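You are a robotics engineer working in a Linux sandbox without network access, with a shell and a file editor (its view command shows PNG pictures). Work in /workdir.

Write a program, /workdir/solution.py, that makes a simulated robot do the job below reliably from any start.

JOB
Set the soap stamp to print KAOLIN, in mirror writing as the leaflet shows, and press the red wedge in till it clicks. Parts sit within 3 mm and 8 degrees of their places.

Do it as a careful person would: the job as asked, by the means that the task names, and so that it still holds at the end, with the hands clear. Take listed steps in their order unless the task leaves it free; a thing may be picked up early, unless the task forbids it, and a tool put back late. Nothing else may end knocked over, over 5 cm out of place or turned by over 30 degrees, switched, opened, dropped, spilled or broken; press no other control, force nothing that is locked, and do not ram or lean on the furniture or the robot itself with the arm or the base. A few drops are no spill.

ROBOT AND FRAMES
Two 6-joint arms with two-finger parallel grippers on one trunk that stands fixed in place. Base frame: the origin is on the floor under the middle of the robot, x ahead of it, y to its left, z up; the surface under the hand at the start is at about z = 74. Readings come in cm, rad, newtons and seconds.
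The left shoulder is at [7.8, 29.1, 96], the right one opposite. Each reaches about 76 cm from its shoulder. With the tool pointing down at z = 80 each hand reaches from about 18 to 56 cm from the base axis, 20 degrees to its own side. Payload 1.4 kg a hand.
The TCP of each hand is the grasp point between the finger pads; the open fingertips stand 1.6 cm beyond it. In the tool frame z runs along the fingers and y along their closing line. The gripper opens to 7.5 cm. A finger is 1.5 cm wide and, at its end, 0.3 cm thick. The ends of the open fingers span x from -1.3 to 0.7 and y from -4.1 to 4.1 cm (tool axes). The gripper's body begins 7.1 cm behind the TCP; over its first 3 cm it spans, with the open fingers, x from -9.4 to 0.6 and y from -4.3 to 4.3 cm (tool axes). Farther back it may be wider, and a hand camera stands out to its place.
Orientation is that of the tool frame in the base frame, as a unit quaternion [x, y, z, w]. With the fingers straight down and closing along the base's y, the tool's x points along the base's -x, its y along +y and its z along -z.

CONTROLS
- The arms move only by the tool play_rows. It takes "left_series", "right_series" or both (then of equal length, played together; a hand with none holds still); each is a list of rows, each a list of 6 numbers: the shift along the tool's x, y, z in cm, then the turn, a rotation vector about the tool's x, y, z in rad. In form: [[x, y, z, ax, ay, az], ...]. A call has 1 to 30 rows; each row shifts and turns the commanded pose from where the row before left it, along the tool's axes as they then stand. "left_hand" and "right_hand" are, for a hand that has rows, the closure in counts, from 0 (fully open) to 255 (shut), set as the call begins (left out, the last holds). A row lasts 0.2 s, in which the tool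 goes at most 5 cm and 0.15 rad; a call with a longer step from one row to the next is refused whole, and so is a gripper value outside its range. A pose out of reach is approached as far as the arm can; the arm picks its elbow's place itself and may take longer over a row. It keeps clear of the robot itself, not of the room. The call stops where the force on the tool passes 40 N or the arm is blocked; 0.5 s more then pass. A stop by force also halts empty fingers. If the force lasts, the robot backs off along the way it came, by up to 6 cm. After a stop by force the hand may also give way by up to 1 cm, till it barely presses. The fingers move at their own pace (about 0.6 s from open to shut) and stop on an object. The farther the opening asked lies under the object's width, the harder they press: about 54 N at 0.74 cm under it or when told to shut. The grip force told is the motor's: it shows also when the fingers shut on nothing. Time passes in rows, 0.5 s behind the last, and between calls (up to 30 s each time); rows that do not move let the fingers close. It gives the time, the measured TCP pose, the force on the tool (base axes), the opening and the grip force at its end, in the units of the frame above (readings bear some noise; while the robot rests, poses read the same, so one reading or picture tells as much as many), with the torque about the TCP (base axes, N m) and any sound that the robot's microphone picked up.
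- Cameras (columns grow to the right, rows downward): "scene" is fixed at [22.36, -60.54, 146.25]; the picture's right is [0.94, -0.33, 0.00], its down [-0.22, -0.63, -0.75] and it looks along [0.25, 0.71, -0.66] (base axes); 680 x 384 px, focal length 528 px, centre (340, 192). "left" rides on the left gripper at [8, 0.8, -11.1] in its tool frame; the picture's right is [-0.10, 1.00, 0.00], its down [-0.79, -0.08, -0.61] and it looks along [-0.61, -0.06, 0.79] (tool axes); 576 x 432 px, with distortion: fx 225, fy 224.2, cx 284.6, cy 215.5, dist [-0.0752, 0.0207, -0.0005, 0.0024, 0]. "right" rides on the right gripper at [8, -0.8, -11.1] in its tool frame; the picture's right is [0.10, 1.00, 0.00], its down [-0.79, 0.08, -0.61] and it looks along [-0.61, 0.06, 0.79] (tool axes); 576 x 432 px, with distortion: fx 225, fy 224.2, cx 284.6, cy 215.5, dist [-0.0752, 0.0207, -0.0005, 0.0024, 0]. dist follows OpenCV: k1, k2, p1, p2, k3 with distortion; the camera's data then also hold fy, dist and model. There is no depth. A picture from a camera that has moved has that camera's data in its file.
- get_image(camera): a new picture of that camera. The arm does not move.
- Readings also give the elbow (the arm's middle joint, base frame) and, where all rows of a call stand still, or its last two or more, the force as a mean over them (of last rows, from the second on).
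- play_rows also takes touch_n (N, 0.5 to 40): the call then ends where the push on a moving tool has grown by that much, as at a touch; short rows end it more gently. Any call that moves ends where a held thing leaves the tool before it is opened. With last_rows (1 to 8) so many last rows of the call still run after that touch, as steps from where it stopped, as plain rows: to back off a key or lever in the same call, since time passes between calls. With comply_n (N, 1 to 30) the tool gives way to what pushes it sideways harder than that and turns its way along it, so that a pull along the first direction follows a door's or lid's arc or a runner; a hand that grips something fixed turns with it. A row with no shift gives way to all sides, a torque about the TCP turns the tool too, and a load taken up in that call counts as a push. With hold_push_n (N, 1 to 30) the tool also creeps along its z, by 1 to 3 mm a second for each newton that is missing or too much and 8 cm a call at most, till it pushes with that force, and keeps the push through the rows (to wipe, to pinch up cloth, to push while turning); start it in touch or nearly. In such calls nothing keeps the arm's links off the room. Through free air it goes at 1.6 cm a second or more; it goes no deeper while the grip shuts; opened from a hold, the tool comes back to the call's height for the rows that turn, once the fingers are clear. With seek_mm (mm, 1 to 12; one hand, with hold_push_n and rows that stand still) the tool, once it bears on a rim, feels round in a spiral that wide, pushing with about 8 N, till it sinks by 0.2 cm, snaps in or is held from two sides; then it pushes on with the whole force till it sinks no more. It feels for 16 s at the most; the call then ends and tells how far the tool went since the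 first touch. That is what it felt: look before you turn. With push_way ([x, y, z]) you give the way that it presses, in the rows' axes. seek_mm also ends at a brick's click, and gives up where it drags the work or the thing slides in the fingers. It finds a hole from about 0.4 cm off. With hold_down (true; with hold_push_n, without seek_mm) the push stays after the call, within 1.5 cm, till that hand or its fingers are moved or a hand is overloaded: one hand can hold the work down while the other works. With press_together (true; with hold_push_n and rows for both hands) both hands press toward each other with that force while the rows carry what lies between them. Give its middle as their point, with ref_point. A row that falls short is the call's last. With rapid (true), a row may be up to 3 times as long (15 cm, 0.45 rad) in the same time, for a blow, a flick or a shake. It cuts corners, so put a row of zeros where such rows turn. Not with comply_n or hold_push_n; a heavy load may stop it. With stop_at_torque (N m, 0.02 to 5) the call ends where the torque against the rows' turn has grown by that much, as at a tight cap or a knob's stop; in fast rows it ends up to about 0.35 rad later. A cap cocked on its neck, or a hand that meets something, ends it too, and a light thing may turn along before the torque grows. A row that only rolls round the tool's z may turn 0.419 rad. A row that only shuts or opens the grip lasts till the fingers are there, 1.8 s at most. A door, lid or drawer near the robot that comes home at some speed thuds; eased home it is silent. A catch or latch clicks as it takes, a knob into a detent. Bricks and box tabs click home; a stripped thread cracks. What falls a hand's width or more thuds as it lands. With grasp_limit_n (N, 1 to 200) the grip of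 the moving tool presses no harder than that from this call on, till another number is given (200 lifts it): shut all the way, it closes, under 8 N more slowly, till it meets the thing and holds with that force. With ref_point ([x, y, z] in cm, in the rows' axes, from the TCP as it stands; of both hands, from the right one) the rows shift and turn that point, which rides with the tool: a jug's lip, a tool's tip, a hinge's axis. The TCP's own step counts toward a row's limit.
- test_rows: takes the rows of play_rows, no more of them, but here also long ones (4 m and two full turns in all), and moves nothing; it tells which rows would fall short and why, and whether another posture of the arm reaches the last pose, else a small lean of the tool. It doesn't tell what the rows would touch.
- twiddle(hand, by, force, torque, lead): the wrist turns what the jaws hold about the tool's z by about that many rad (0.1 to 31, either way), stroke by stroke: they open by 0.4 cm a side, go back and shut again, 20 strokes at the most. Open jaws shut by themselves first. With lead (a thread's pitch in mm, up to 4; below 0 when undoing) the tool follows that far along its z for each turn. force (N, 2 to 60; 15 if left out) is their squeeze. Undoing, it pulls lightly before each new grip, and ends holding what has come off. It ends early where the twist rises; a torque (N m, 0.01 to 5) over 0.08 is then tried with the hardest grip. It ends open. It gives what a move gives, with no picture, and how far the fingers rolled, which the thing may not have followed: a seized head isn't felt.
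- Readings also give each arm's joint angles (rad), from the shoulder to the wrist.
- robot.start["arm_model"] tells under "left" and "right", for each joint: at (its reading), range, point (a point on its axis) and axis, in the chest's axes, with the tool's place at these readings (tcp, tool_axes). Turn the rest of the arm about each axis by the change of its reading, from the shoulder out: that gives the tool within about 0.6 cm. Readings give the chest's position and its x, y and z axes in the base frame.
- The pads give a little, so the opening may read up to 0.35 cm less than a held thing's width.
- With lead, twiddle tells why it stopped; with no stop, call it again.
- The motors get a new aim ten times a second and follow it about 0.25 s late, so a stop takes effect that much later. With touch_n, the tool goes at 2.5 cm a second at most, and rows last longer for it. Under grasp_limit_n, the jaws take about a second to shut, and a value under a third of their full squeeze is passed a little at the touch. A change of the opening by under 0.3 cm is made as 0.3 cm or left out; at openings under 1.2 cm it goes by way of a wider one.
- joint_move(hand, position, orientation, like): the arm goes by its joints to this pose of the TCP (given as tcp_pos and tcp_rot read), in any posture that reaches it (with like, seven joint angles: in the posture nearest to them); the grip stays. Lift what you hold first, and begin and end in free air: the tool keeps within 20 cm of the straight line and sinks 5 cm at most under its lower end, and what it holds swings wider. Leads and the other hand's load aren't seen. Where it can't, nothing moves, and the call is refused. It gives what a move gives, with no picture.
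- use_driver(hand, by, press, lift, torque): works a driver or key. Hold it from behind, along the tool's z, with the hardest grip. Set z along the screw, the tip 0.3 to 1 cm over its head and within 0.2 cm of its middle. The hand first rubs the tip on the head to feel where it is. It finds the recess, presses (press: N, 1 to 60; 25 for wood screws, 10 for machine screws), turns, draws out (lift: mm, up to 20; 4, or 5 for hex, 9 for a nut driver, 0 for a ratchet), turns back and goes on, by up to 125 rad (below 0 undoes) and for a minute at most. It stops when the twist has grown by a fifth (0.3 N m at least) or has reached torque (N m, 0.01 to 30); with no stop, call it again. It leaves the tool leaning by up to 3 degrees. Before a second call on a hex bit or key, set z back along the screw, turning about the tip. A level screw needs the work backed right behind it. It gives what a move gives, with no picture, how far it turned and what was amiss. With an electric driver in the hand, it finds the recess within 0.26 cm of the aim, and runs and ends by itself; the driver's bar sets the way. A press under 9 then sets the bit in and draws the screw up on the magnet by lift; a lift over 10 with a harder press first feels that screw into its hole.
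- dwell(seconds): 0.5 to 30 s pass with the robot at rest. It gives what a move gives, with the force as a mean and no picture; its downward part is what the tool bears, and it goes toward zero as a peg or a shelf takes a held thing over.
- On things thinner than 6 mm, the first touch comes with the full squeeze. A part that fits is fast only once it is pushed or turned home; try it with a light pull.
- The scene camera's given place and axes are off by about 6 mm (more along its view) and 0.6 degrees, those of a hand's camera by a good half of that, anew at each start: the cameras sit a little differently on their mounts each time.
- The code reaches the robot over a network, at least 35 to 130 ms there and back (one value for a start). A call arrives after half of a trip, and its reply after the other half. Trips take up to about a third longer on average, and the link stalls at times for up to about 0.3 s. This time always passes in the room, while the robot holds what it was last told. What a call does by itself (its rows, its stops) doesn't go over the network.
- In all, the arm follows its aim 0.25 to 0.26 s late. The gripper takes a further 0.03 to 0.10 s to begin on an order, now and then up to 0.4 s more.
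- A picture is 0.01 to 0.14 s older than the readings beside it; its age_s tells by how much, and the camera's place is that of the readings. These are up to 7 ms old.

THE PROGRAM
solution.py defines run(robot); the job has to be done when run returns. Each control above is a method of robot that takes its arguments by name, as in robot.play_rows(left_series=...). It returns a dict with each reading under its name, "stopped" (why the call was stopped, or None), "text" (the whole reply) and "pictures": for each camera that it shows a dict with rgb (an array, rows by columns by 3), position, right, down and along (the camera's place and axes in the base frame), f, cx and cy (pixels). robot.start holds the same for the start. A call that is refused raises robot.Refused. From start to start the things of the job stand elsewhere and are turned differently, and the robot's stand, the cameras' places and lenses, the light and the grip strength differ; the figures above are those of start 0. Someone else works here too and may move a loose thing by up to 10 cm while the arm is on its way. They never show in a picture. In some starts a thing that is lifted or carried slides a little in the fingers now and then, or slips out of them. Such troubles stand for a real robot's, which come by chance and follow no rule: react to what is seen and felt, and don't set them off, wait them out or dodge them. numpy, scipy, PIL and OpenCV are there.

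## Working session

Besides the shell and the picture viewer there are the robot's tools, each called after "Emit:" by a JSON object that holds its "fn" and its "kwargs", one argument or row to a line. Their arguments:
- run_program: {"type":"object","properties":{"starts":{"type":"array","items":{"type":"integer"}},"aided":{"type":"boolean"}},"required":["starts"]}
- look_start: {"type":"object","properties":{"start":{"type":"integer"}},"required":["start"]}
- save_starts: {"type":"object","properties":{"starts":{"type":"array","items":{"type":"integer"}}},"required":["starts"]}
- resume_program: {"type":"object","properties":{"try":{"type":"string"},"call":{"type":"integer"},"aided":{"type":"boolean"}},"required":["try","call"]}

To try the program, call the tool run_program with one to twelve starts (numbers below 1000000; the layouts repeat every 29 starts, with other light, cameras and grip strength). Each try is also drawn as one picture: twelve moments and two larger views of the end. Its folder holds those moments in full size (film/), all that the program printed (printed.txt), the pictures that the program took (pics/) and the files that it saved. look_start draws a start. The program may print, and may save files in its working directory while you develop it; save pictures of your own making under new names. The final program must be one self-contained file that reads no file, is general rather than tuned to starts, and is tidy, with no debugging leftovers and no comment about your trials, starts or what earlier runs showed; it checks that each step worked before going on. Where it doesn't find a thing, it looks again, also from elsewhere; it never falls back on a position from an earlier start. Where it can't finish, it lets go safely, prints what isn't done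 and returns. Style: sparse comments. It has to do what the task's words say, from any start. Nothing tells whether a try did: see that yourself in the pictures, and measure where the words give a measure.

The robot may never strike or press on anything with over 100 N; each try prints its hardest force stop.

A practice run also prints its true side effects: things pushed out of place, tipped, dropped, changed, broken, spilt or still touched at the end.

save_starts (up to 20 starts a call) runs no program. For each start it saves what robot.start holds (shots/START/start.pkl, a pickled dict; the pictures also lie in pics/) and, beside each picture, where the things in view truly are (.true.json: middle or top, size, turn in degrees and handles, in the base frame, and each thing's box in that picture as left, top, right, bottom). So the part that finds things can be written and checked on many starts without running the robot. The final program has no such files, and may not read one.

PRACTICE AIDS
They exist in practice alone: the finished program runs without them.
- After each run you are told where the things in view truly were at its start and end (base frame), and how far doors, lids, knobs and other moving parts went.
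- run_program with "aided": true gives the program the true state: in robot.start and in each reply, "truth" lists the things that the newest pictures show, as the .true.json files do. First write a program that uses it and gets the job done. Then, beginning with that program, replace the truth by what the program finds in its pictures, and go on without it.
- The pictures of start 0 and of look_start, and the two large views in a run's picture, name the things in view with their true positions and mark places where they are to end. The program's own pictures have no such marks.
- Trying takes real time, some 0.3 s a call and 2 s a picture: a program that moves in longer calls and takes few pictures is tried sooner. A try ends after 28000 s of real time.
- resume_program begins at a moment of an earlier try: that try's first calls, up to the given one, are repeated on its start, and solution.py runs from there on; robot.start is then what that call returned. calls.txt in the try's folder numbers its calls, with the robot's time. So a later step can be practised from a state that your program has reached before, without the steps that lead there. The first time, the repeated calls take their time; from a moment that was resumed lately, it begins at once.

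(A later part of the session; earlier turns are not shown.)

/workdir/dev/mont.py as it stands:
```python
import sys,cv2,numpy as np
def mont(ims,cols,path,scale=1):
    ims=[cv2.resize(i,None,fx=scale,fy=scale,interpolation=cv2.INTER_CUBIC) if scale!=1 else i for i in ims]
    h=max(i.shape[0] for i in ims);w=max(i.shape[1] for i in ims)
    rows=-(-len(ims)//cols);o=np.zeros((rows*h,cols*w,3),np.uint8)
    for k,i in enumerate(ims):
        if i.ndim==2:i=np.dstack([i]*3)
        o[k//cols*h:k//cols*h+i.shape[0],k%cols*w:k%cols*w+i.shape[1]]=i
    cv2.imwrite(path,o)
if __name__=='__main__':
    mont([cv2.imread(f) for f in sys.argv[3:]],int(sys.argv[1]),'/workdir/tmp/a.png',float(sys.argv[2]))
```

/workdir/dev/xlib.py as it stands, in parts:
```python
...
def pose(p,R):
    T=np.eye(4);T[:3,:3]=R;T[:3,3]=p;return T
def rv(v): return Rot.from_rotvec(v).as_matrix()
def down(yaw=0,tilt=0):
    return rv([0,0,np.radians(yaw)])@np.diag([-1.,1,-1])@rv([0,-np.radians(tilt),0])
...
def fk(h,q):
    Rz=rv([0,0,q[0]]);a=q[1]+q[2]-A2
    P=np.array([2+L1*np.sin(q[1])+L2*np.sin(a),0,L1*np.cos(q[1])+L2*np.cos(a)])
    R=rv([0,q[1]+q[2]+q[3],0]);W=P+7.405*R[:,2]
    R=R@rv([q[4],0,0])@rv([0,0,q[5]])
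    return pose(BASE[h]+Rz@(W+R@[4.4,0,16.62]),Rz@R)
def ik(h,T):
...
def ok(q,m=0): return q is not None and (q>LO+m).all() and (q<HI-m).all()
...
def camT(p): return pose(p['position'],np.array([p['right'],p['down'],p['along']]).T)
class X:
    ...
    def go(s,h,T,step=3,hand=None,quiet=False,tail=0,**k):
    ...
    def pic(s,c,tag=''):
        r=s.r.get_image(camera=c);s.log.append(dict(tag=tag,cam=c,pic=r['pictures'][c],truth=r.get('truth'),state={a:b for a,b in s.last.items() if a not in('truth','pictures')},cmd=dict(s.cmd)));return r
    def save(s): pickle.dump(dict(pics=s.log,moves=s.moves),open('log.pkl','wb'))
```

```bash
cd /workdir; cat > dev/e2.py <<'EOF'
CAM={'left':np.array([8,.8,-11.1]),'right':np.array([8,-.8,-11.1])}
def view(h,target,yaw,tilt,off=8,zmin=79.5,dmin=9):
    R=down(yaw,tilt);d=R@np.array([-np.sin(np.radians(off)),0,np.cos(np.radians(off))])
    for D in np.arange(dmin,40,.25):
        c=np.array(target)-D*d;p=c-R@CAM[h]
        if c[2]>zmin+4 and (p+1.6*R[:,2])[2]>zmin: return pose(p,R)
def jpath(h,A,B,lift=0):
    a,b=ik(h,A),ik(h,B);n=int(np.abs(b-a).max()/.1)+1
    o=[]
    for i in range(1,n+1):
        T=fk(h,a+(b-a)*i/n);z=A[2,3]+(B[2,3]-A[2,3])*i/n+lift*np.sin(np.pi*i/n);T[2,3]=max(T[2,3],z);o.append(T)
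    return o
def run(robot):
    x=X(robot)
    tr={t['name']:t for t in robot.start['truth']}
    x.go('right',pose([25,-36,98],down(0)))
    H=tr['stamp holder']['centre']
    for k,yaw in enumerate((20,-10,-45,-90,-120,-150)):
        for tilt in ((-20,0,25) if k%2 else (25,0,-20)):
            T=view('left',[H[0],H[1],77],yaw,tilt)
            if not ok(ik('left',T),.05): print('skip',yaw,tilt);continue
            x.go('left',jpath('left',x.cmd['left'],T,2),tail=1);x.pic('left',f'holder {yaw} {tilt}')
    for name in ('n','i','l','k','a','t'):
        c=tr[f'letter {name} block']['centre']
        for yaw,tilt in((-50,0),(-20,20)):
            T=view('left',[c[0],c[1],76],yaw,tilt,zmin=78.5)
            if not ok(ik('left',T),.05): print('skip',name,yaw,tilt);continue
            x.go('left',jpath('left',x.cmd['left'],T,3),tail=1);x.pic('left',f'{name} {yaw} {tilt}')
    x.go('left',jpath('left',x.cmd['left'],pose([25,36,98],down(0)),3))
    for name in ('letter e block','lock wedge','letter o block'):
        c=tr[name]['centre']
        for yaw,tilt in((40,10),(60,25),(100,0),(15,35)):
            T=view('right',[c[0],c[1],76],yaw,tilt,zmin=78.5)
            if not ok(ik('right',T),.05) or T[1,3]<-12: print('skip',name,yaw,tilt);continue
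            x.go('right',jpath('right',x.cmd['right'],T,3),tail=1);x.pic('right',f'{name} {yaw} {tilt}')
    x.go('right',jpath('right',x.cmd['right'],pose([50,-8,97],down(20,40)),3))
    x.go('right',jpath('right',x.cmd['right'],pose([66,-9,97],down(15,62)),0));x.pic('right','leaflet')
    x.go('right',jpath('right',x.cmd['right'],pose([68,-9,92],down(15,58)),0));x.pic('right','leaflet')
    x.go('right',jpath('right',x.cmd['right'],pose([50,-8,97],down(20,40)),0))
    x.save()
EOF
cat dev/xlib.py dev/e2.py > solution.py
```

```text
(no output)
```

Emit:
{"fn": "run_program", "kwargs": {
  "starts": [0],
  "aided": true
}}

```text
start 0: the program ran to its end; ended at 101 s after 71 calls; force stops 0; side effects: none; picture: runs/005_start0/film.png
truly, at the start (base frame, cm): stamp holder middle [28.2, 5.8, 75.8], turned -178.0 degrees; letter n block middle [47.7, 13.8, 75.2], turned -176.0 degrees; letter i block middle [42.6, -1.1, 75.2], turned 41.0 degrees; letter l block middle [48.8, -2.5, 75.2], turned -149.0 degrees; letter o block middle [61.5, 3.4, 75.2], turned -46.0 degrees; letter a block middle [48.0, 24.5, 75.2], turned 64.0 degrees; letter k block middle [38.5, -9.1, 75.2], turned -153.0 degrees; lock wedge middle [49.0, -11.5, 75.0], turned -163.0 degrees; letter t block middle [43.3, 15.0, 75.2], turned -90.0 degrees; letter e block middle [49.8, -8.0, 75.2], turned -90.0 degrees; battery pack middle [47.3, 33.0, 76.2], turned -90.0 degrees; mould tube middle [53.3, -26.0, 80.0], turned -90.0 degrees; kaolin dose jar middle [56.3, 31.5, 76.7], turned -90.0 degrees; clamp knob middle [47.3, 40.5, 75.0], turned -90.0 degrees; stand post middle [47.3, 47.5, 82.8], turned -90.0 degrees; silicone end plug middle [47.8, -35.0,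 75.0], turned -90.0 degrees
truly, at the end (base frame, cm): stamp holder middle [28.2, 5.8, 75.8], turned -178.0 degrees; letter n block middle [47.7, 13.8, 75.2], turned -176.0 degrees; letter i block middle [42.6, -1.1, 75.2], turned 41.0 degrees; letter l block middle [48.8, -2.5, 75.2], turned -149.0 degrees; letter o block middle [61.5, 3.4, 75.2], turned -46.0 degrees; letter a block middle [48.0, 24.5, 75.2], turned 64.0 degrees; letter k block middle [38.5, -9.1, 75.2], turned -153.0 degrees; lock wedge middle [49.0, -11.5, 75.0], turned -163.0 degrees; letter e block middle [49.8, -8.0, 75.2], turned -90.0 degrees; mould tube middle [53.3, -26.0, 80.0], turned -90.0 degrees; soap stamp leaflet middle [78.7, -4.8, 87.3], turned -96.0 degrees; stand post middle [47.3, 47.5, 82.8], turned -90.0 degrees; letter t block middle [43.3, 15.0, 75.2], turned -90.0 degrees; battery pack middle [47.1, 33.3, 76.2], turned -90.0 degrees; clamp knob middle [47.3, 40.5, 75.0], turned -90.0 degrees; pull rod middle [66.3, -36.0, 83.0], turned -90.0 degrees
ne
left t 32.9 err [1.049 0.173 3.025] dq [119. -90. -79. 118. 158. -80.] F [0.5, -1.7, -0.2] w 7.49 None
left t 34.5 err [1.16  0.129 3.121] dq [109. -82. -56.  86. 133. -83.] F [0.4, -1.2, -0.1] w 7.49 None
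left t 36.3 err [1.338 0.006 3.656] dq [106. -97. -10.  36. 144. -81.] F [-0.5, -0.3, 1.2] w 7.49 None
skip n -50 0
left t 45.0 err [-1.823  4.374 -0.615] dq [133. -51. 119.   0. 148. -71.] F [-3.5, 1.4, 0.4] w 7.49 None
skip i -50 0
left t 47.4 err [1.847 4.184 1.885] dq [143. -73.  66.  11. 163. -73.] F [-3.6, 1.7, 0.3] w 7.49 None
skip l -50 0
skip l -20 20
skip k -50 0
left t 49.5 err [3.467 3.724 3.485] dq [145. -88.  45.  24. 164. -75.] F [-3.6, 3.4, 0.3] w 7.49 None
left t 53.6 err [-3.093  4.5   -3.099] dq [140.  -8. 161. -44. 135. -52.] F [2.6, -0.3, 0.4] w 7.49 None
left t 55.8 err [-3.503  4.244 -3.285] dq [131.  23.  99.  -0. 108. -61.] F [2.3, -0.3, -0.8] w 7.49 None
left t 57.8 err [-0.763  3.48   0.091] dq [135. -71. 135. -40. 173. -57.] F [-4.2, 2.1, -0.2] w 7.49 None
left t 60.1 err [-1.903  3.624 -1.805] dq [127.   8.  67.  22. 150. -73.] F [2.0, -0.7, -1.0] w 7.49 None
left t 64.3 err [-2.37  1.8  -1.22] dq [206.  64.  18.  49.  93.  27.] F [1.0, -0.8, 0.4] w 7.49 None
skip letter e block 40 10
right t 69.5 err [-0.576 -0.738  0.336] dq [ -4. -26.  35.   8.  11.  10.] F [-3.5, -1.7, 0.2] w 7.49 None
right t 72.1 err [0.072 0.015 0.721] dq [ -5. -31.  32. -19.  -9.  14.] F [-4.7, -4.0, 0.2] w 7.49 None
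right t 78.4 err [-0.707  0.283 -1.367] dq [  9.  31. -17.  23. -12. -11.] F [3.5, 2.2, -1.0] w 7.49 None
right t 81.1 err [-0.065  0.384  0.672] dq [  9. -29.  31. -19.  10.  19.] F [-5.4, -3.1, 0.8] w 7.49 None
right t 83.5 err [-0.786 -0.028 -1.344] dq [ 10.  34. -14.  26.  13.  17.] F [3.9, 1.5, 0.5] w 7.49 None
right t 86.8 err [-0.068 -0.035  0.431] dq [ -6. -26.  29. -19. -16.  15.] F [-4.7, -2.6, 0.0] w 7.49 None
right t 92.8 err [-0.757  0.243 -1.307] dq [  9.  28.  -7.  19.  -9. -13.] F [2.6, 1.8, -0.8] w 7.49 None
skip letter o block 40 10
skip letter o block 60 25
skip letter o block 100 0
skip letter o block 15 35
right t 95.0 err [ 0.71  0.14 -0.46] dq [ -8.  21.  -4. -27.  -1.  16.] F [0.3, 0.6, -0.2] w 7.49 None
right t 97.4 err [-1.55 -0.16 -0.46] dq [  6. -37.  47.  35.   5.  15.] F [-4.2, -1.7, -0.6] w 7.49 None
right t 98.4 err [-0.53  0.2   0.4 ] dq [  8. -33.  50. -28.  13.  12.] F [-4.9, -1.0, -2.1] w 7.49 None
right t 101.3 err [ 0.93  0.22 -0.42] dq [ -8.  26. -13. -30.  -8.  -7.] F [2.9, 1.0, 0.1] w 7.49 None
```

```bash
cd /workdir; head -18 runs/005_start0/printed.txt; python3 - <<'EOF'
import sys;sys.path.insert(0,'dev')
from xlib import *
from mont import mont
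L=pickle.load(open('runs/005_start0/log.pkl','rb'))
for h,T,r in L['moves'][:16]:
    extra=[l for l in r['text'].split('\n') if not l.startswith(('left_','right_','time','chest'))]
    print(ik(h,T),extra)
print([(i,p['tag']) for i,p in enumerate(L['pics'])])
mont([p['pic']['rgb'][:260,130:440,::-1] for p in L['pics'] if 'leaf' not in p['tag']],6,'tmp/a.png')
EOF
```

```text
right t 2.6 err [-0.38  0.44  0.19] dq [  8. -10.   2.  16.   2.  42.] F [-0.4, 0.2, -0.2] w 7.49 None
left t 5.1 err [-0.01  -0.017  0.696] dq [ 10. -16. -11.  23.  23.  16.] F [0.0, 0.5, 1.9] w 7.49 None
left t 6.8 err [-0.044  0.223  0.181] dq [ -4. -19.  18.  -9. -21. -13.] F [-1.6, 0.9, 0.3] w 7.49 None
left t 8.4 err [-0.018  0.087 -0.015] dq [ -8. -17.  20. -16. -25. -16.] F [-2.3, 0.5, 0.1] w 7.49 None
left t 10.2 err [ 0.01  -0.235  0.415] dq [  2. -26.  26. -20.  15. -16.] F [-3.7, 2.8, 0.5] w 7.49 None
left t 12.5 err [-0.195  0.362 -0.759] dq [  8.  32. -14.  16.  11.  12.] F [2.8, -2.2, -0.5] w 7.49 None
left t 14.5 err [-0.353  0.396 -0.664] dq [ 7. 22. -9. 23. 17. 13.] F [1.6, -1.7, -0.9] w 7.49 None
left t 16.6 err [0.502 0.199 0.616] dq [  9. -15.  -8.  14. -16. -19.] F [1.6, -0.1, 1.7] w 7.49 None
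left t 19.0 err [0.184 0.257 0.241] dq [  3. -21.  24. -18. -16.  -8.] F [-1.5, 2.7, -0.1] w 7.49 None
skip -45 -20
left t 22.2 err [-0.04  -0.038  0.245] dq [  8. -22.  21. -18.  18. -12.] F [-1.3, 3.3, -0.2] w 7.49 None
left t 24.3 err [-0.31   0.283 -0.589] dq [ -8.  30. -17.  22. -14. -15.] F [0.7, -3.8, -0.7] w 7.49 None
left t 26.3 err [-0.3    0.277 -0.484] dq [ -9.  23. -17.  30. -19. -17.] F [1.0, -1.6, 0.5] w 7.49 None
left t 28.4 err [ 0.292 -0.172  0.376] dq [ -4. -13.  -0.  -9. -19. -26.] F [-0.6, 0.8, 1.1] w 7.49 None
left t 30.2 err [-0.116  0.14   0.441] dq [ 17. -35.  25. -10.  40.  21.] F [-0.9, 1.7, -0.1] w 7.49 None
left t 31.4 err [0.259 0.589 2.035] dq [  73. -176.  134.  -89.  148.   97.] F [-0.8, 2.1, -0.7] w 7.49 None
left t 32.9 err [1.049 0.173 3.025] dq [119. -90. -79. 118. 158. -80.] F [0.5, -1.7, -0.2] w 7.49 None
left t 34.5 err [1.16  0.129 3.121] dq [109. -82. -56.  86. 133. -83.] F [0.4, -1.2, -0.1] w 7.49 None
[-0.251 -0.116  1.935  1.323 -0.    -0.251] ["right joints allow a turn about the tool's z of: [2.443, -1.92]"]
[-0.785  0.414  2.032  0.501 -0.393 -1.095] ["left joints allow a turn about the tool's z of: [3.316, -0.873]"]
[-0.589  0.593  1.741  0.807  0.    -0.938] ["left joints allow a turn about the tool's z of: [3.142, -1.047]"]
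[-0.458  0.863  1.385  1.14   0.25  -0.776] ["left joints allow a turn about the tool's z of: [2.967, -1.222]"]
[-0.622  1.113  0.911  1.435  0.149 -0.424] ["left joints allow a turn about the tool's z of: [2.443, -1.571]"]
[-0.694  0.703  1.553  0.885  0.    -0.52 ] ["left joints allow a turn about the tool's z of: [2.618, -1.571]"]
[-0.812  0.402  2.067  0.314 -0.254 -0.592] ["left joints allow a turn about the tool's z of: [2.793, -1.396]"]
[-0.849  0.39   2.097  0.22  -0.027 -0.058] ["left joints allow a turn about the tool's z of: [2.094, -2.094]"]
[-0.837  0.749  1.472  0.92  -0.    -0.051] ["left joints allow a turn about the tool's z of: [2.094, -2.094]"]
[-1.094  1.036  1.061  1.358 -0.158  0.452] ["left joints allow a turn about the tool's z of: [1.571, -2.618]"]
[-1.015  0.658  1.631  0.852  0.     0.556] ["left joints allow a turn about the tool's z of: [1.396, -2.618]"]
[-0.885  0.37   2.113  0.312  0.271  0.638] ["left joints allow a turn about the tool's z of: [0.873, -2.793]"]
[-0.893  0.369  2.098  0.508  0.405  1.167] ["left joints allow a turn about the tool's z of: [0.873, -3.316]"]
[-1.106  0.527  1.851  0.764  0.     0.988] ["left joints allow a turn about the tool's z of: [0.0, -3.142]"]
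[-1.249  0.778  1.542  1.058 -0.259  0.814] ["left hand out of reach, approached as far as the arm can: row 3 (row 3: the arm would meet the robot's body; short by 0.5 cm and 0.052 rad)", "left joints allow a turn about the tool's z of: [1.047, -3.142]"]
[-1.36   0.498  2.027  0.728 -0.331  1.239] ["left hand out of reach, approached as far as the arm can: row 4 (row 4: the arm would meet the robot's body; short by 0.7 cm and 0.07 rad)", "left joints allow a turn about the tool's z of: [0.873, 0.0]"]
[(0, 'holder 20 25'), (1, 'holder 20 0'), (2, 'holder 20 -20'), (3, 'holder -10 -20'), (4, 'holder -10 0'), (5, 'holder -10 25'), (6, 'holder -45 25'), (7, 'holder -45 0'), (8, 'holder -90 -20'), (9, 'holder -90 0'), (10, 'holder -90 25'), (11, 'holder -120 25'), (12, 'holder -120 0'), (13, 'holder -120 -20'), (14, 'holder -150 -20'), (15, 'holder -150 0'), (16, 'holder -150 25'), (17, 'n -20 20'), (18, 'i -20 20'), (19, 'k -20 20'), (20, 'a -50 0'), (21, 'a -20 20'), (22, 't -50 0'), (23, 't -20 20'), (24, 'letter e block 60 25'), (25, 'letter e block 100 0'), (26, 'letter e block 15 35'), (27, 'lock wedge 40 10'), (28, 'lock wedge 60 25'), (29, 'lock wedge 100 0'), (30, 'lock wedge 15 35'), (31, 'leaflet'), (32, 'leaflet')]
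```

View /workdir/tmp/a.png

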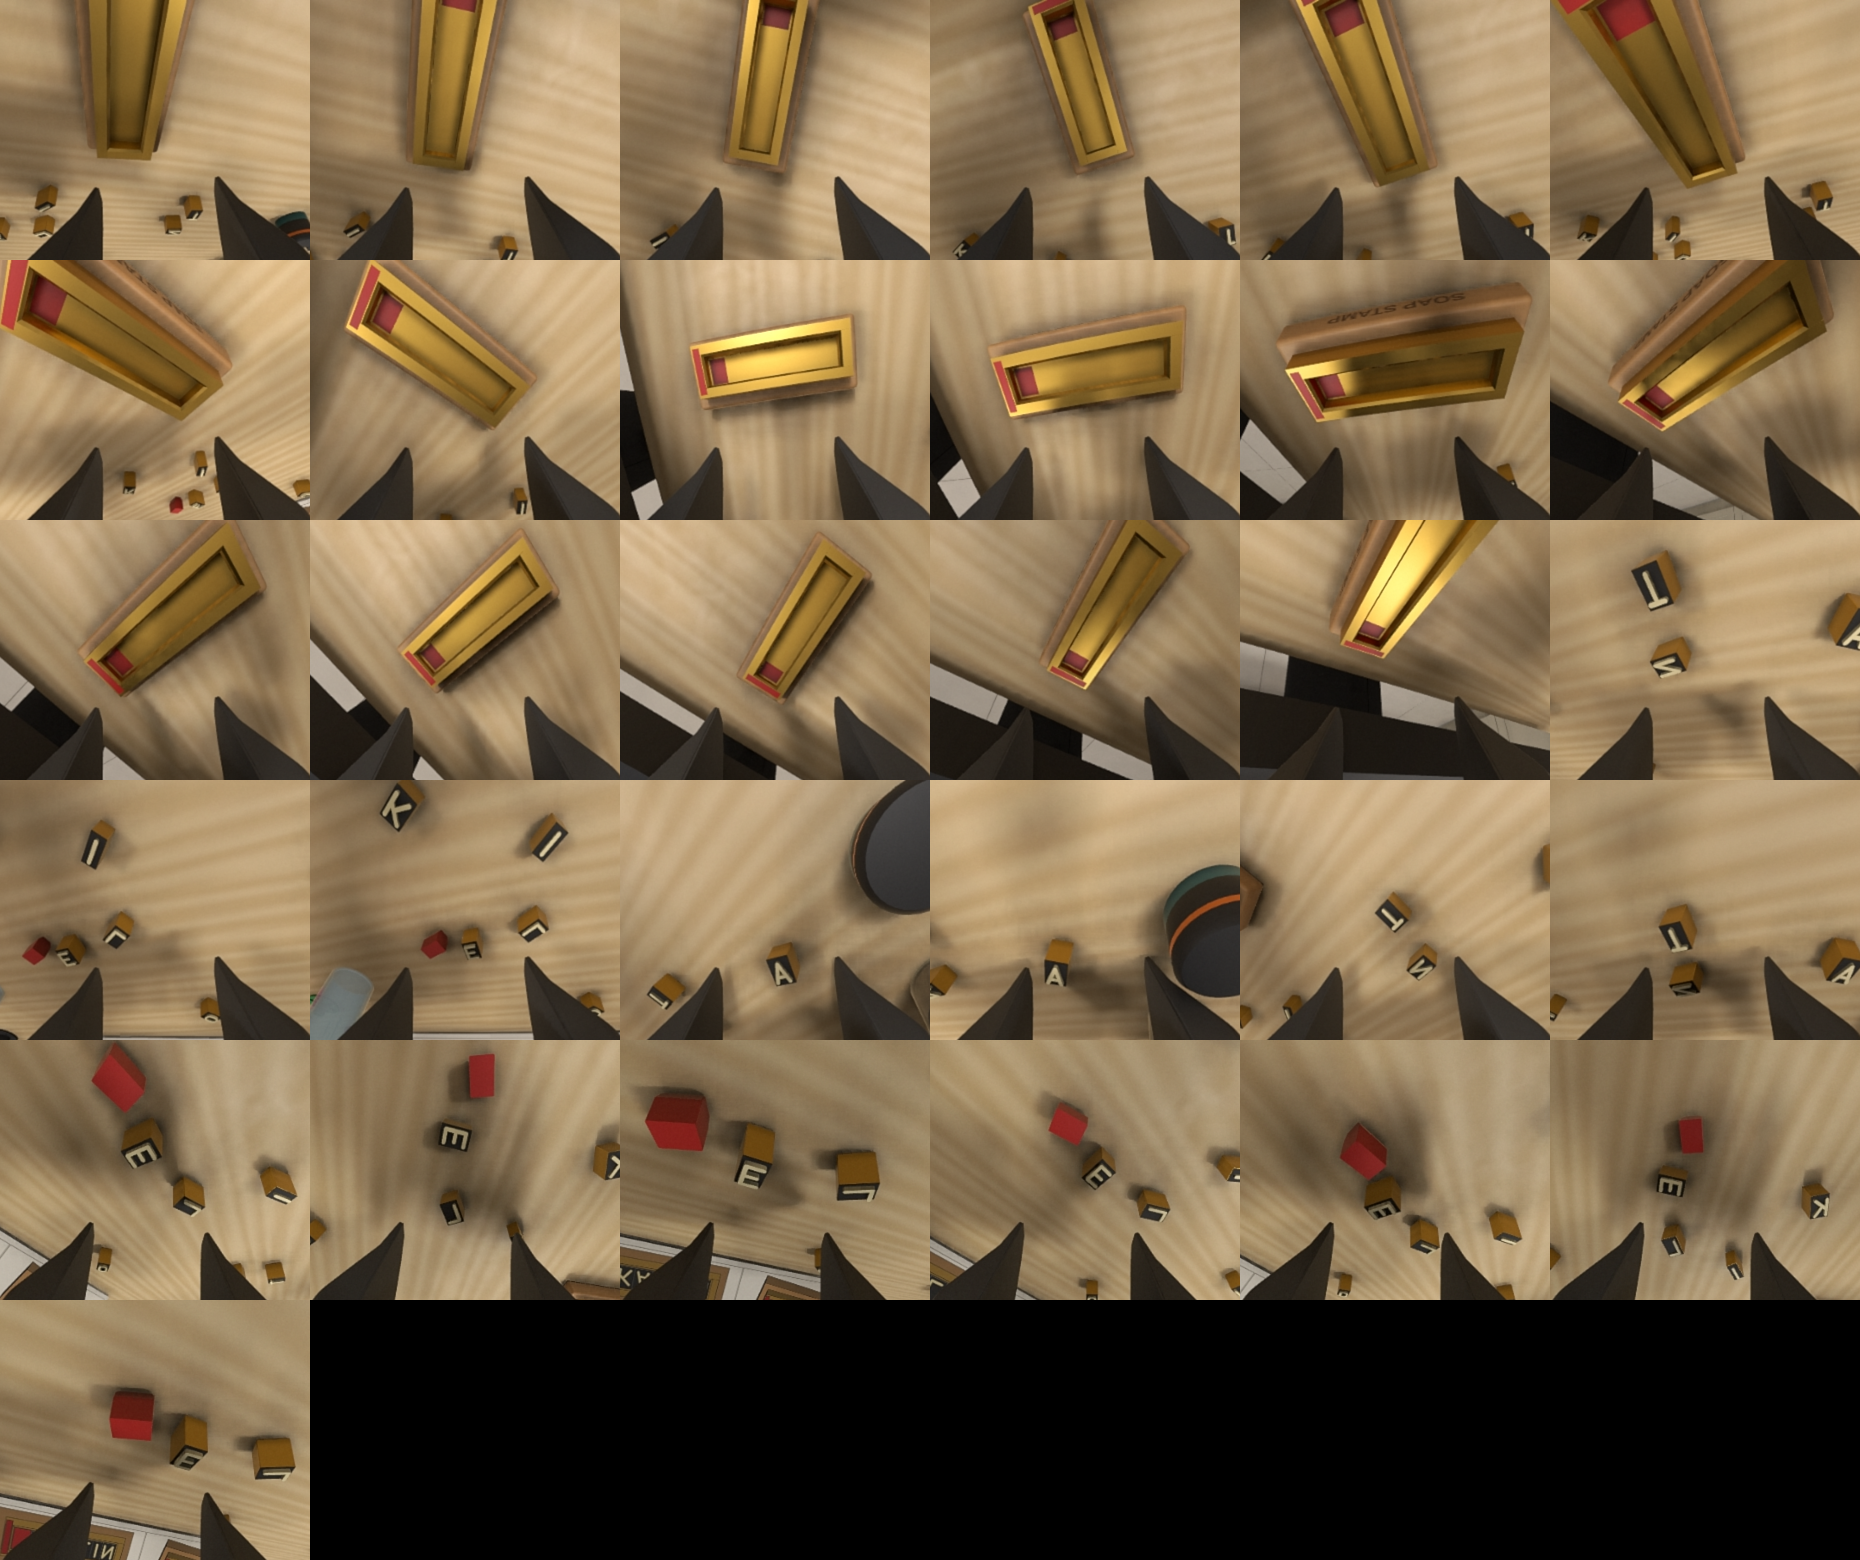

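```bash
cd /workdir; python3 - <<'EOF'
import sys;sys.path.insert(0,'dev')
from xlib import *
from mont import mont
L=pickle.load(open('runs/005_start0/log.pkl','rb'))['pics']
im=lambda i:L[i]['pic']['rgb'][...,::-1]
g=lambda a:(255*(a/255.)**.7).astype(np.uint8)
mont([g(a) for a in [im(6)[0:130,120:250],im(10)[30:160,280:410],im(11)[0:130,270:400],im(5)[0:130,130:260],im(26)[30:160,150:280],im(10)[50:180,160:290]]],3,'tmp/a.png',4)
cv2.imwrite('tmp/b.png',cv2.resize(np.rot90(im(32),2)[160:,:],None,fx=2.5,fy=2.5,interpolation=cv2.INTER_CUBIC))
EOF
```

```text
(no output)
```

View /workdir/tmp/a.png

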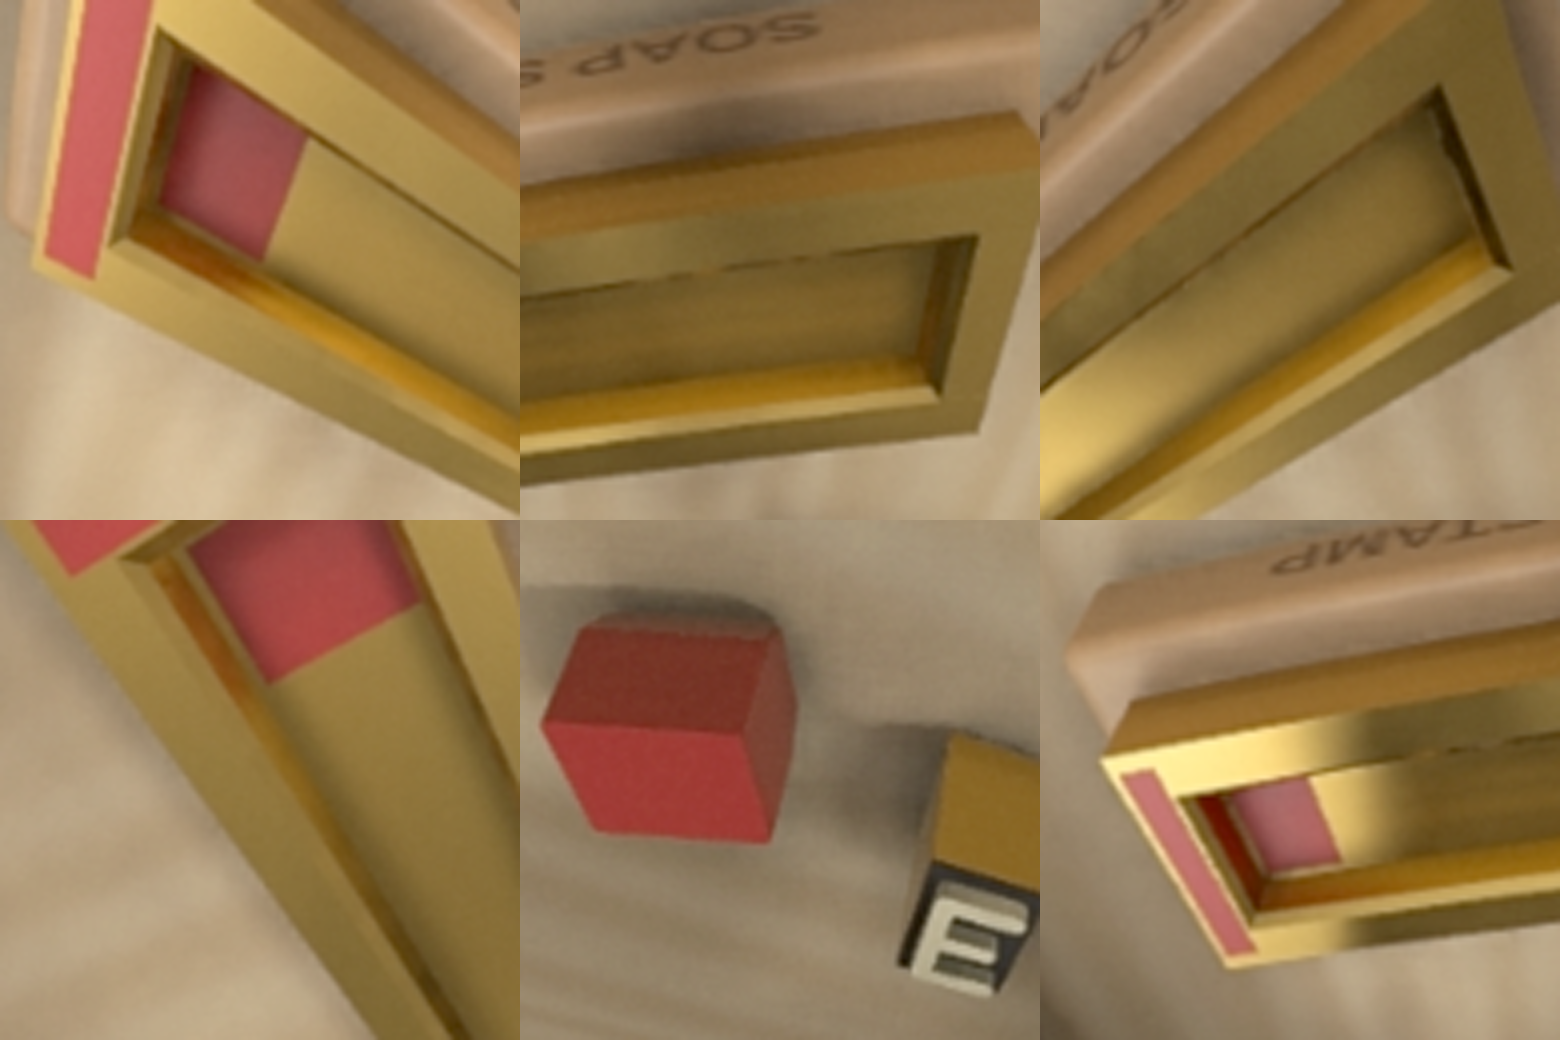

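View /workdir/tmp/b.png

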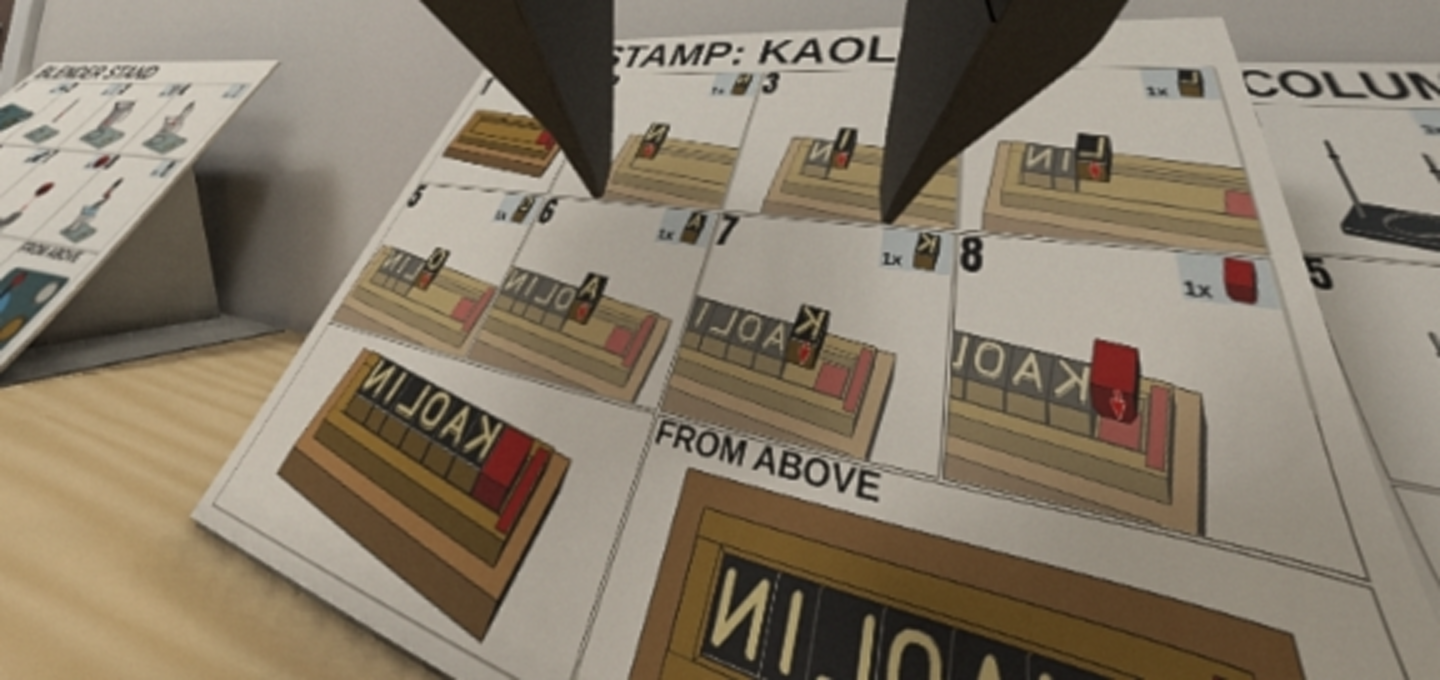

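```bash
cd /workdir; cat > dev/fit0.py <<'EOF'
import sys;sys.path.insert(0,'dev')
from xlib import *
from mont import mont
from scipy.optimize import least_squares
def proj(p,P):
    x,y=P[...,0]/P[...,2],P[...,1]/P[...,2];k1,k2,p1,p2,_=p['dist'];r=x*x+y*y;s=1+k1*r+k2*r*r
    return np.stack([p['f']*(x*s+2*p1*x*y+p2*(r+2*x*x))+p['cx'],p['fy']*(y*s+p1*(r+2*y*y)+2*p2*x*y)+p['cy']],-1)
def tf(T,P): return P@T[:3,:3].T+T[:3,3]
inv=np.linalg.inv
def samp(im,uv):
    s=uv.shape[:-1];uv=uv.reshape(-1,s[-1],2).astype(np.float32)
    return cv2.remap(im,uv[...,0],uv[...,1],cv2.INTER_CUBIC,borderMode=cv2.BORDER_REPLICATE).reshape(*s,-1)
def rect(p,M,z,xs,ys,res):
    X,Y=np.meshgrid(np.arange(*xs,res),np.arange(ys[1],ys[0],-res));P=np.stack([X,Y,0*X+z],-1)
    return samp(p['rgb'],proj(p,tf(M,P)))
if __name__=='__main__':
    L=pickle.load(open('runs/005_start0/log.pkl','rb'))['pics']
    H=pose([28.2,5.8,74],rv([0,0,np.radians(-178)]))
    o=[]
    for i in (3,7,8,9,12,13):
        p=L[i]['pic'];M=inv(camT(p))@H
        a=rect(p,M,3.6,(-8,8),(-4,4),.02)[...,::-1].copy()
        for k in range(17):cv2.line(a,(k*50,0),(k*50,400),(255,255,255) if k==8 else (255,200,0),1)
        for k in range(9):cv2.line(a,(0,k*50),(800,k*50),(255,255,255) if k==4 else (255,200,0),1)
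        o.append(a)
    mont(o,2,'tmp/a.png')
EOF
python3 dev/fit0.py
```

```text
(no output)
```

View /workdir/tmp/a.png

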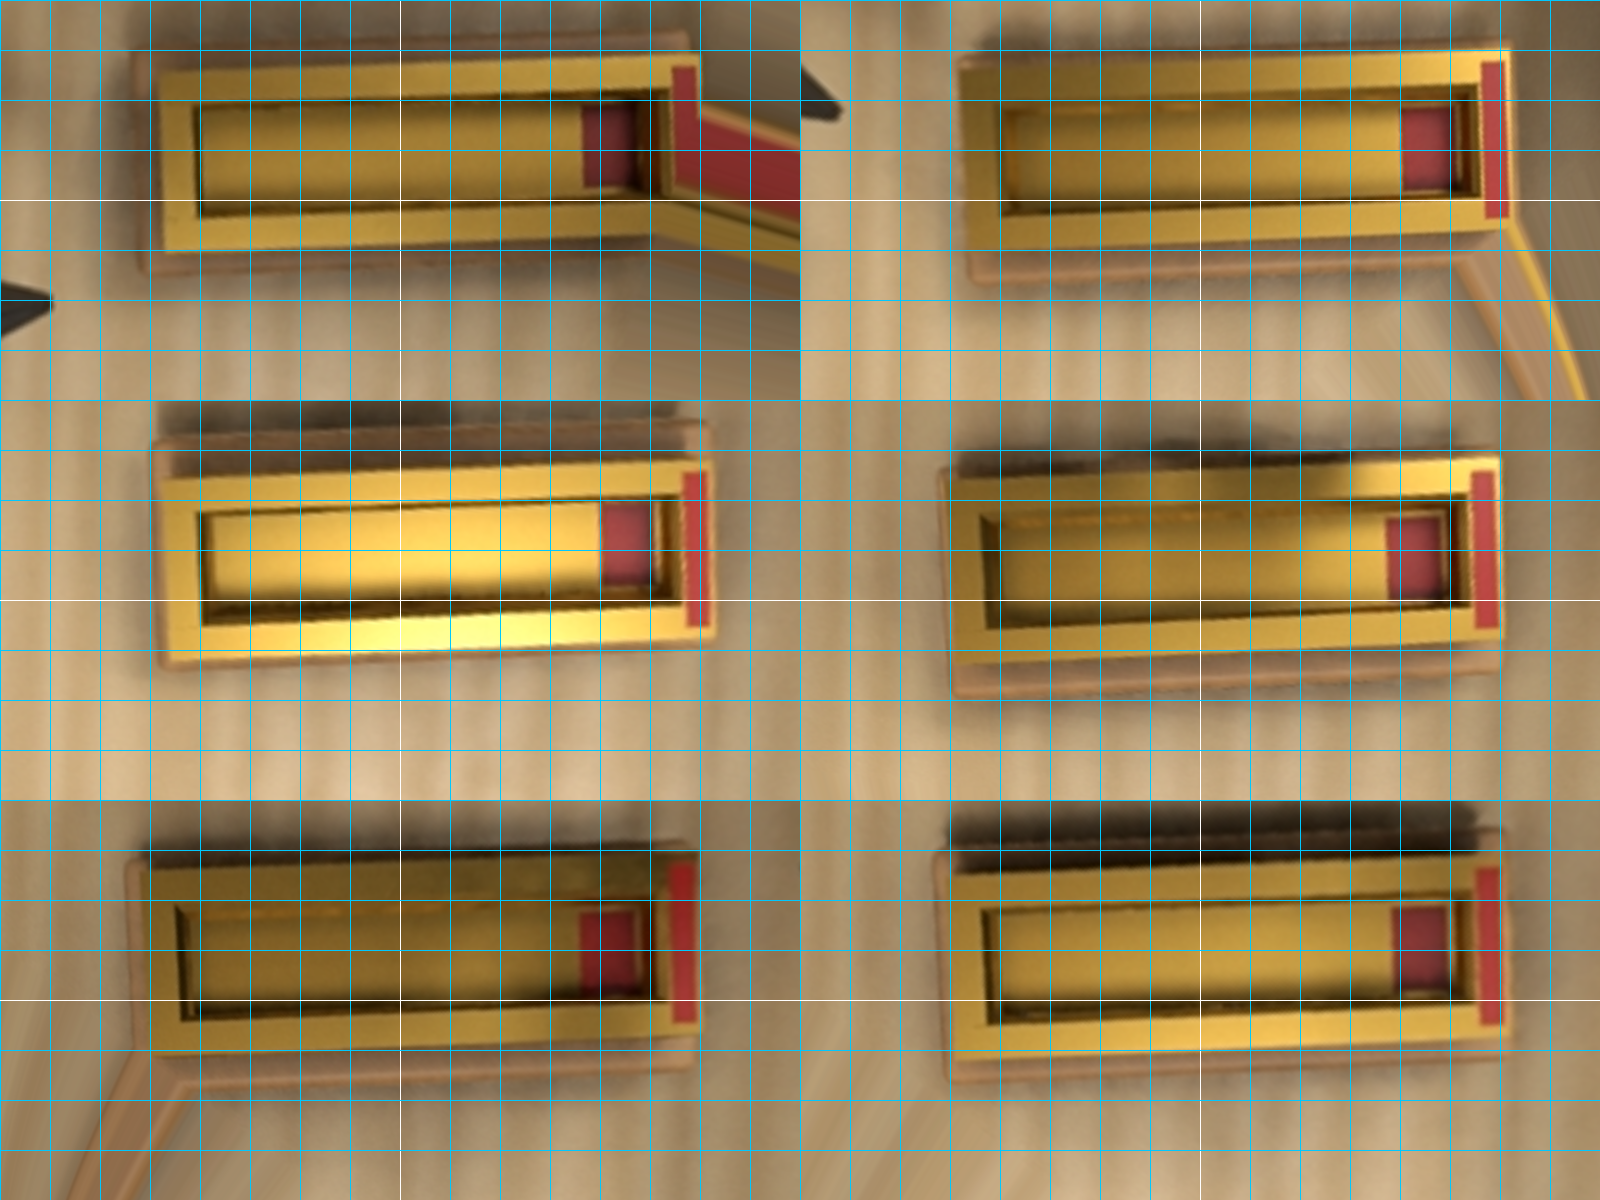

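```bash
cd /workdir; cat > dev/fit1.py <<'EOF'
from fit0 import *
names='a b c d e f depth s1 s2 s3 p1 p2 p3 Hb'.split()
D0=np.array([5.5,1.8,4.85,1.14,.13,.13,.9,4.95,5.42,1.56,3.35,4.55,.9,2.7])
H=3.6
def rectsegs(x0,x1,y,z):return [((x0,-y,z),(x1,-y,z)),((x0,y,z),(x1,y,z)),((x0,-y,z),(x0,y,z)),((x1,-y,z),(x1,y,z))]
def segs(D):
    a,b,c,d,e,f,depth,s1,s2,s3,p1,p2,p3,Hb=D
    S=rectsegs(-a,a,b,H)+rectsegs(-c,c,d,H)+rectsegs(s1,s2,s3,H)+rectsegs(p1,p2,p3,H-depth)+rectsegs(-c+e,c-e,d-e,H-f)+rectsegs(-c+e,c-e,d-e,H-depth)+rectsegs(-a,a,b,Hb)
    return np.array(S,float)
S0=segs(D0)
idx,tt=[],[]
for i,s in enumerate(S0):
    l=np.linalg.norm(s[1]-s[0]);n=max(2,int(l/.2))
    for t in np.linspace(.12/l,1-.12/l,n):idx.append(i);tt.append(t)
idx=np.array(idx);tt=np.array(tt)[:,None]
def pts(D):
    S=segs(D);return S[idx,0]*(1-tt)+S[idx,1]*tt
dirs=(S0[:,1]-S0[:,0]);dirs=(dirs/np.linalg.norm(dirs,axis=1,keepdims=True))[idx]
def visible(D,P,C):
    a,b,c,d,e,f=D[:6]
    v=np.ones(len(P),bool)
    for z,hx,hy in((H,c,d),(H-f,c-e,d-e)):
        t=(z-P[:,2])/(C[2]-P[:,2]);Q=P+t[:,None]*(C-P)
        ins=(P[:,2]<z-.01)&(idx<24)
        v&=~ins|((abs(Q[:,0])<hx-.07)&(abs(Q[:,1])<hy-.07))
    t=(H-P[:,2])/(C[2]-P[:,2]);Q=P+t[:,None]*(C-P)
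    v&=(idx<24)|(np.where(idx<26,abs(Q[:,1])-b,abs(Q[:,0])-a)>.15)&(np.where(idx<26,C[1]*P[:,1],C[0]*P[:,0])>0)
    return v
def feat(p):
    return (np.sqrt(p['rgb'].astype(np.float32))*16)
def measure(p,im,M,D,R,sel):
    P=pts(D);C=inv(M)[:3,3];v=visible(D,P,C)&sel
    uv=proj(p,tf(M,P));t=proj(p,tf(M,P+.02*dirs))-uv;t/=np.linalg.norm(t,axis=1,keepdims=True);n=np.c_[-t[:,1],t[:,0]]
    v&=(uv[:,0]>4)&(uv[:,0]<571)&(uv[:,1]>4)&(uv[:,1]<175)
    s=np.arange(-R-.5,R+.51,.25)
    pr=sum(samp(im,uv[:,None]+s[None,:,None]*n[:,None]+k*t[:,None]) for k in(-1,0,1))/3
    g=np.linalg.norm(pr[:,4:]-pr[:,:-4],axis=-1);s=s[2:-2]
    k=np.argmax(g*np.exp(-.5*(s/R)**2),1);r=np.arange(len(g))
    for _ in range(3):
        k=np.clip(k,1,len(s)-2);k=k+(g[r,k+1]>g[r,k])-1*(g[r,k-1]>g[r,k])
    v&=(k>0)&(k<len(s)-1);k=np.clip(k,1,len(s)-2)
    v&=g[r,k]>4
    den=g[r,k-1]-2*g[r,k]+g[r,k+1];o=s[k]+.25*.5*(g[r,k-1]-g[r,k+1])/np.minimum(den,-1e-6)
    return v,uv+np.clip(o,-R,R)[:,None]*n,n
def upd(M,x):return M@pose(x[:3],rv(x[3:6]))
def fitpose(p,M,D,Rs,sel):
    im=feat(p);P=pts(D);M0=M
    for R in Rs:
        v,uv,n=measure(p,im,M,D,R,sel)
        x=least_squares(lambda x:np.r_[((proj(p,tf(upd(M,x),P[v]))-uv[v])*n[v]).sum(1),x[3:]*10*R,x[:3]*.3*R],np.zeros(6),loss='cauchy',f_scale=R/4).x
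        M=upd(M,x)
    return M
if __name__=='__main__':
    L=pickle.load(open('runs/005_start0/log.pkl','rb'))['pics'][:17]
    Hw=pose([28.2,5.8,74],rv([0,0,np.radians(-178)]))@pose([.45,.85,0],rv([0,0,.04]))
    Ms=[]
    for l in L:
        p=l['pic'];M=inv(camT(p))@Hw
        best=None;im=feat(p)
        for dx in (-.4,0,.4):
          for dy in (-.25,0,.25):
            M1=fitpose(p,upd(M,[dx,dy,0,0,0,0]),D0,[5,4,3,2,1.5,1.5],idx<16)
            v,uv,n=measure(p,im,M1,D0,1.5,idx<16);r=((proj(p,tf(M1,pts(D0)))-uv)*n).sum(1)[v];sc=np.exp(-2*r*r).sum()
            if best is None or sc>best[0]:best=(sc,M1)
        Ms.append(best[1])
    D=D0.copy()
    for it in range(6):
        R=[3,2.5,2,1.5,1.5,1.2][it]
        obs=[measure(l['pic'],feat(l['pic']),M,D,R if it else 2,idx<99) for l,M in zip(L,Ms)]
        def res(x):
            Dn=D+np.r_[0,x[:13]];P=pts(Dn)
            return np.concatenate([((proj(l['pic'],tf(upd(M,x[13+6*i:19+6*i]),P[v]))-uv[v])*n[v]).sum(1) for i,(l,M,(v,uv,n)) in enumerate(zip(L,Ms,obs))])
        o=least_squares(res,np.zeros(13+6*len(L)),loss='cauchy',f_scale=.3,max_nfev=15);x=o.x
        D=D+np.r_[0,x[:13]];Ms=[upd(M,x[13+6*i:19+6*i]) for i,M in enumerate(Ms)]
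        print(dict(zip(names,D.round(3).tolist())),np.median(abs(o.fun)))
    pickle.dump((D,Ms),open('tmp/fit1.pkl','wb'))
    o=[]
    Ht=pose([28.2,5.8,74],rv([0,0,np.radians(-178)]))
    for l,M in zip(L,Ms):
        E=(Ht@inv(M))@inv(camT(l['pic']));print(l['tag'],(Ht@inv(M))[:3,3]-l['pic']['position'],np.degrees(Rot.from_matrix(E[:3,:3]).as_rotvec()))
    for i in (6,10,11,9):
        p=L[i]['pic'];M=Ms[i];P=pts(D);v=visible(D,P,inv(M)[:3,3])
        a=cv2.resize(p['rgb'][0:190,130:430,::-1],None,fx=3,fy=3,interpolation=cv2.INTER_CUBIC)
        for u in (proj(p,tf(M,P[v]))-[130,0]+.5)*3-.5:cv2.circle(a,(int(round(u[0])),int(round(u[1]))),1,(255,255,0),-1)
        o.append(a)
    mont(o,2,'tmp/a.png')
EOF
time python3 dev/fit1.py
```

```text
{'a': 5.5, 'b': 1.823, 'c': 4.842, 'd': 1.149, 'e': 0.131, 'f': 0.172, 'depth': 0.855, 's1': 4.846, 's2': 5.408, 's3': 1.577, 'p1': 3.42, 'p2': 4.584, 'p3': 0.888, 'Hb': 2.704} 0.1325117284206957
{'a': 5.5, 'b': 1.824, 'c': 4.84, 'd': 1.15, 'e': 0.125, 'f': 0.186, 'depth': 0.855, 's1': 4.842, 's2': 5.405, 's3': 1.578, 'p1': 3.423, 'p2': 4.601, 'p3': 0.889, 'Hb': 2.71} 0.15109061528576623
{'a': 5.5, 'b': 1.823, 'c': 4.84, 'd': 1.149, 'e': 0.128, 'f': 0.182, 'depth': 0.852, 's1': 4.841, 's2': 5.406, 's3': 1.579, 'p1': 3.421, 'p2': 4.594, 'p3': 0.885, 'Hb': 2.712} 0.13948599916522442
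{'a': 5.5, 'b': 1.823, 'c': 4.839, 'd': 1.149, 'e': 0.129, 'f': 0.18, 'depth': 0.854, 's1': 4.838, 's2': 5.403, 's3': 1.578, 'p1': 3.419, 'p2': 4.583, 'p3': 0.882, 'Hb': 2.717} 0.13084423689962088
{'a': 5.5, 'b': 1.823, 'c': 4.839, 'd': 1.149, 'e': 0.129, 'f': 0.179, 'depth': 0.854, 's1': 4.837, 's2': 5.402, 's3': 1.579, 'p1': 3.419, 'p2': 4.582, 'p3': 0.881, 'Hb': 2.718} 0.1309698621702199
{'a': 5.5, 'b': 1.822, 'c': 4.837, 'd': 1.149, 'e': 0.128, 'f': 0.181, 'depth': 0.859, 's1': 4.833, 's2': 5.4, 's3': 1.578, 'p1': 3.418, 'p2': 4.579, 'p3': 0.879, 'Hb': 2.721} 0.12459703819479383
holder 20 25 [0.553 0.617 0.015] [ 3.377  1.739 -2.423]
holder 20 0 [0.585 1.064 0.   ] [ 1.058  1.237 -2.629]
holder 20 -20 [ 0.8    0.721 -0.031] [ 0.242  1.3   -2.433]
holder -10 -20 [1.07  0.551 0.082] [ 0.911  1.301 -2.018]
holder -10 0 [0.906 1.071 0.051] [ 0.848  1.388 -2.327]
holder -10 25 [ 1.169  4.943 -4.152] [-31.152   0.083  -2.953]
holder -45 25 [ 0.622  2.354 -1.045] [-6.229 -0.998 -1.508]
holder -45 0 [1.071 0.872 0.089] [ 0.8    0.877 -2.341]
holder -90 -20 [ 1.106 -0.037 -0.14 ] [ 2.875  1.447 -2.012]
holder -90 0 [ 0.924  0.399 -0.012] [ 1.522  1.165 -2.649]
holder -90 25 [ 0.703  0.506 -0.04 ] [ 1.821  0.455 -2.334]
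holder -120 25 [0.463 0.48  0.016] [ 1.519  0.266 -1.996]
holder -120 0 [ 0.87   0.522 -0.171] [ 1.226  1.278 -2.413]
holder -120 -20 [ 0.982  0.296 -0.226] [ 1.837  1.361 -2.317]
holder -150 -20 [ 0.832  0.282 -0.399] [ 3.01   1.471 -2.028]
holder -150 0 [ 0.5    0.262 -0.295] [ 2.274  1.257 -2.627]
holder -150 25 [0.329 0.07  0.04 ] [ 1.959  1.02  -2.434]
real	0m26.235s
user	0m38.520s
sys	0m0.287s
```

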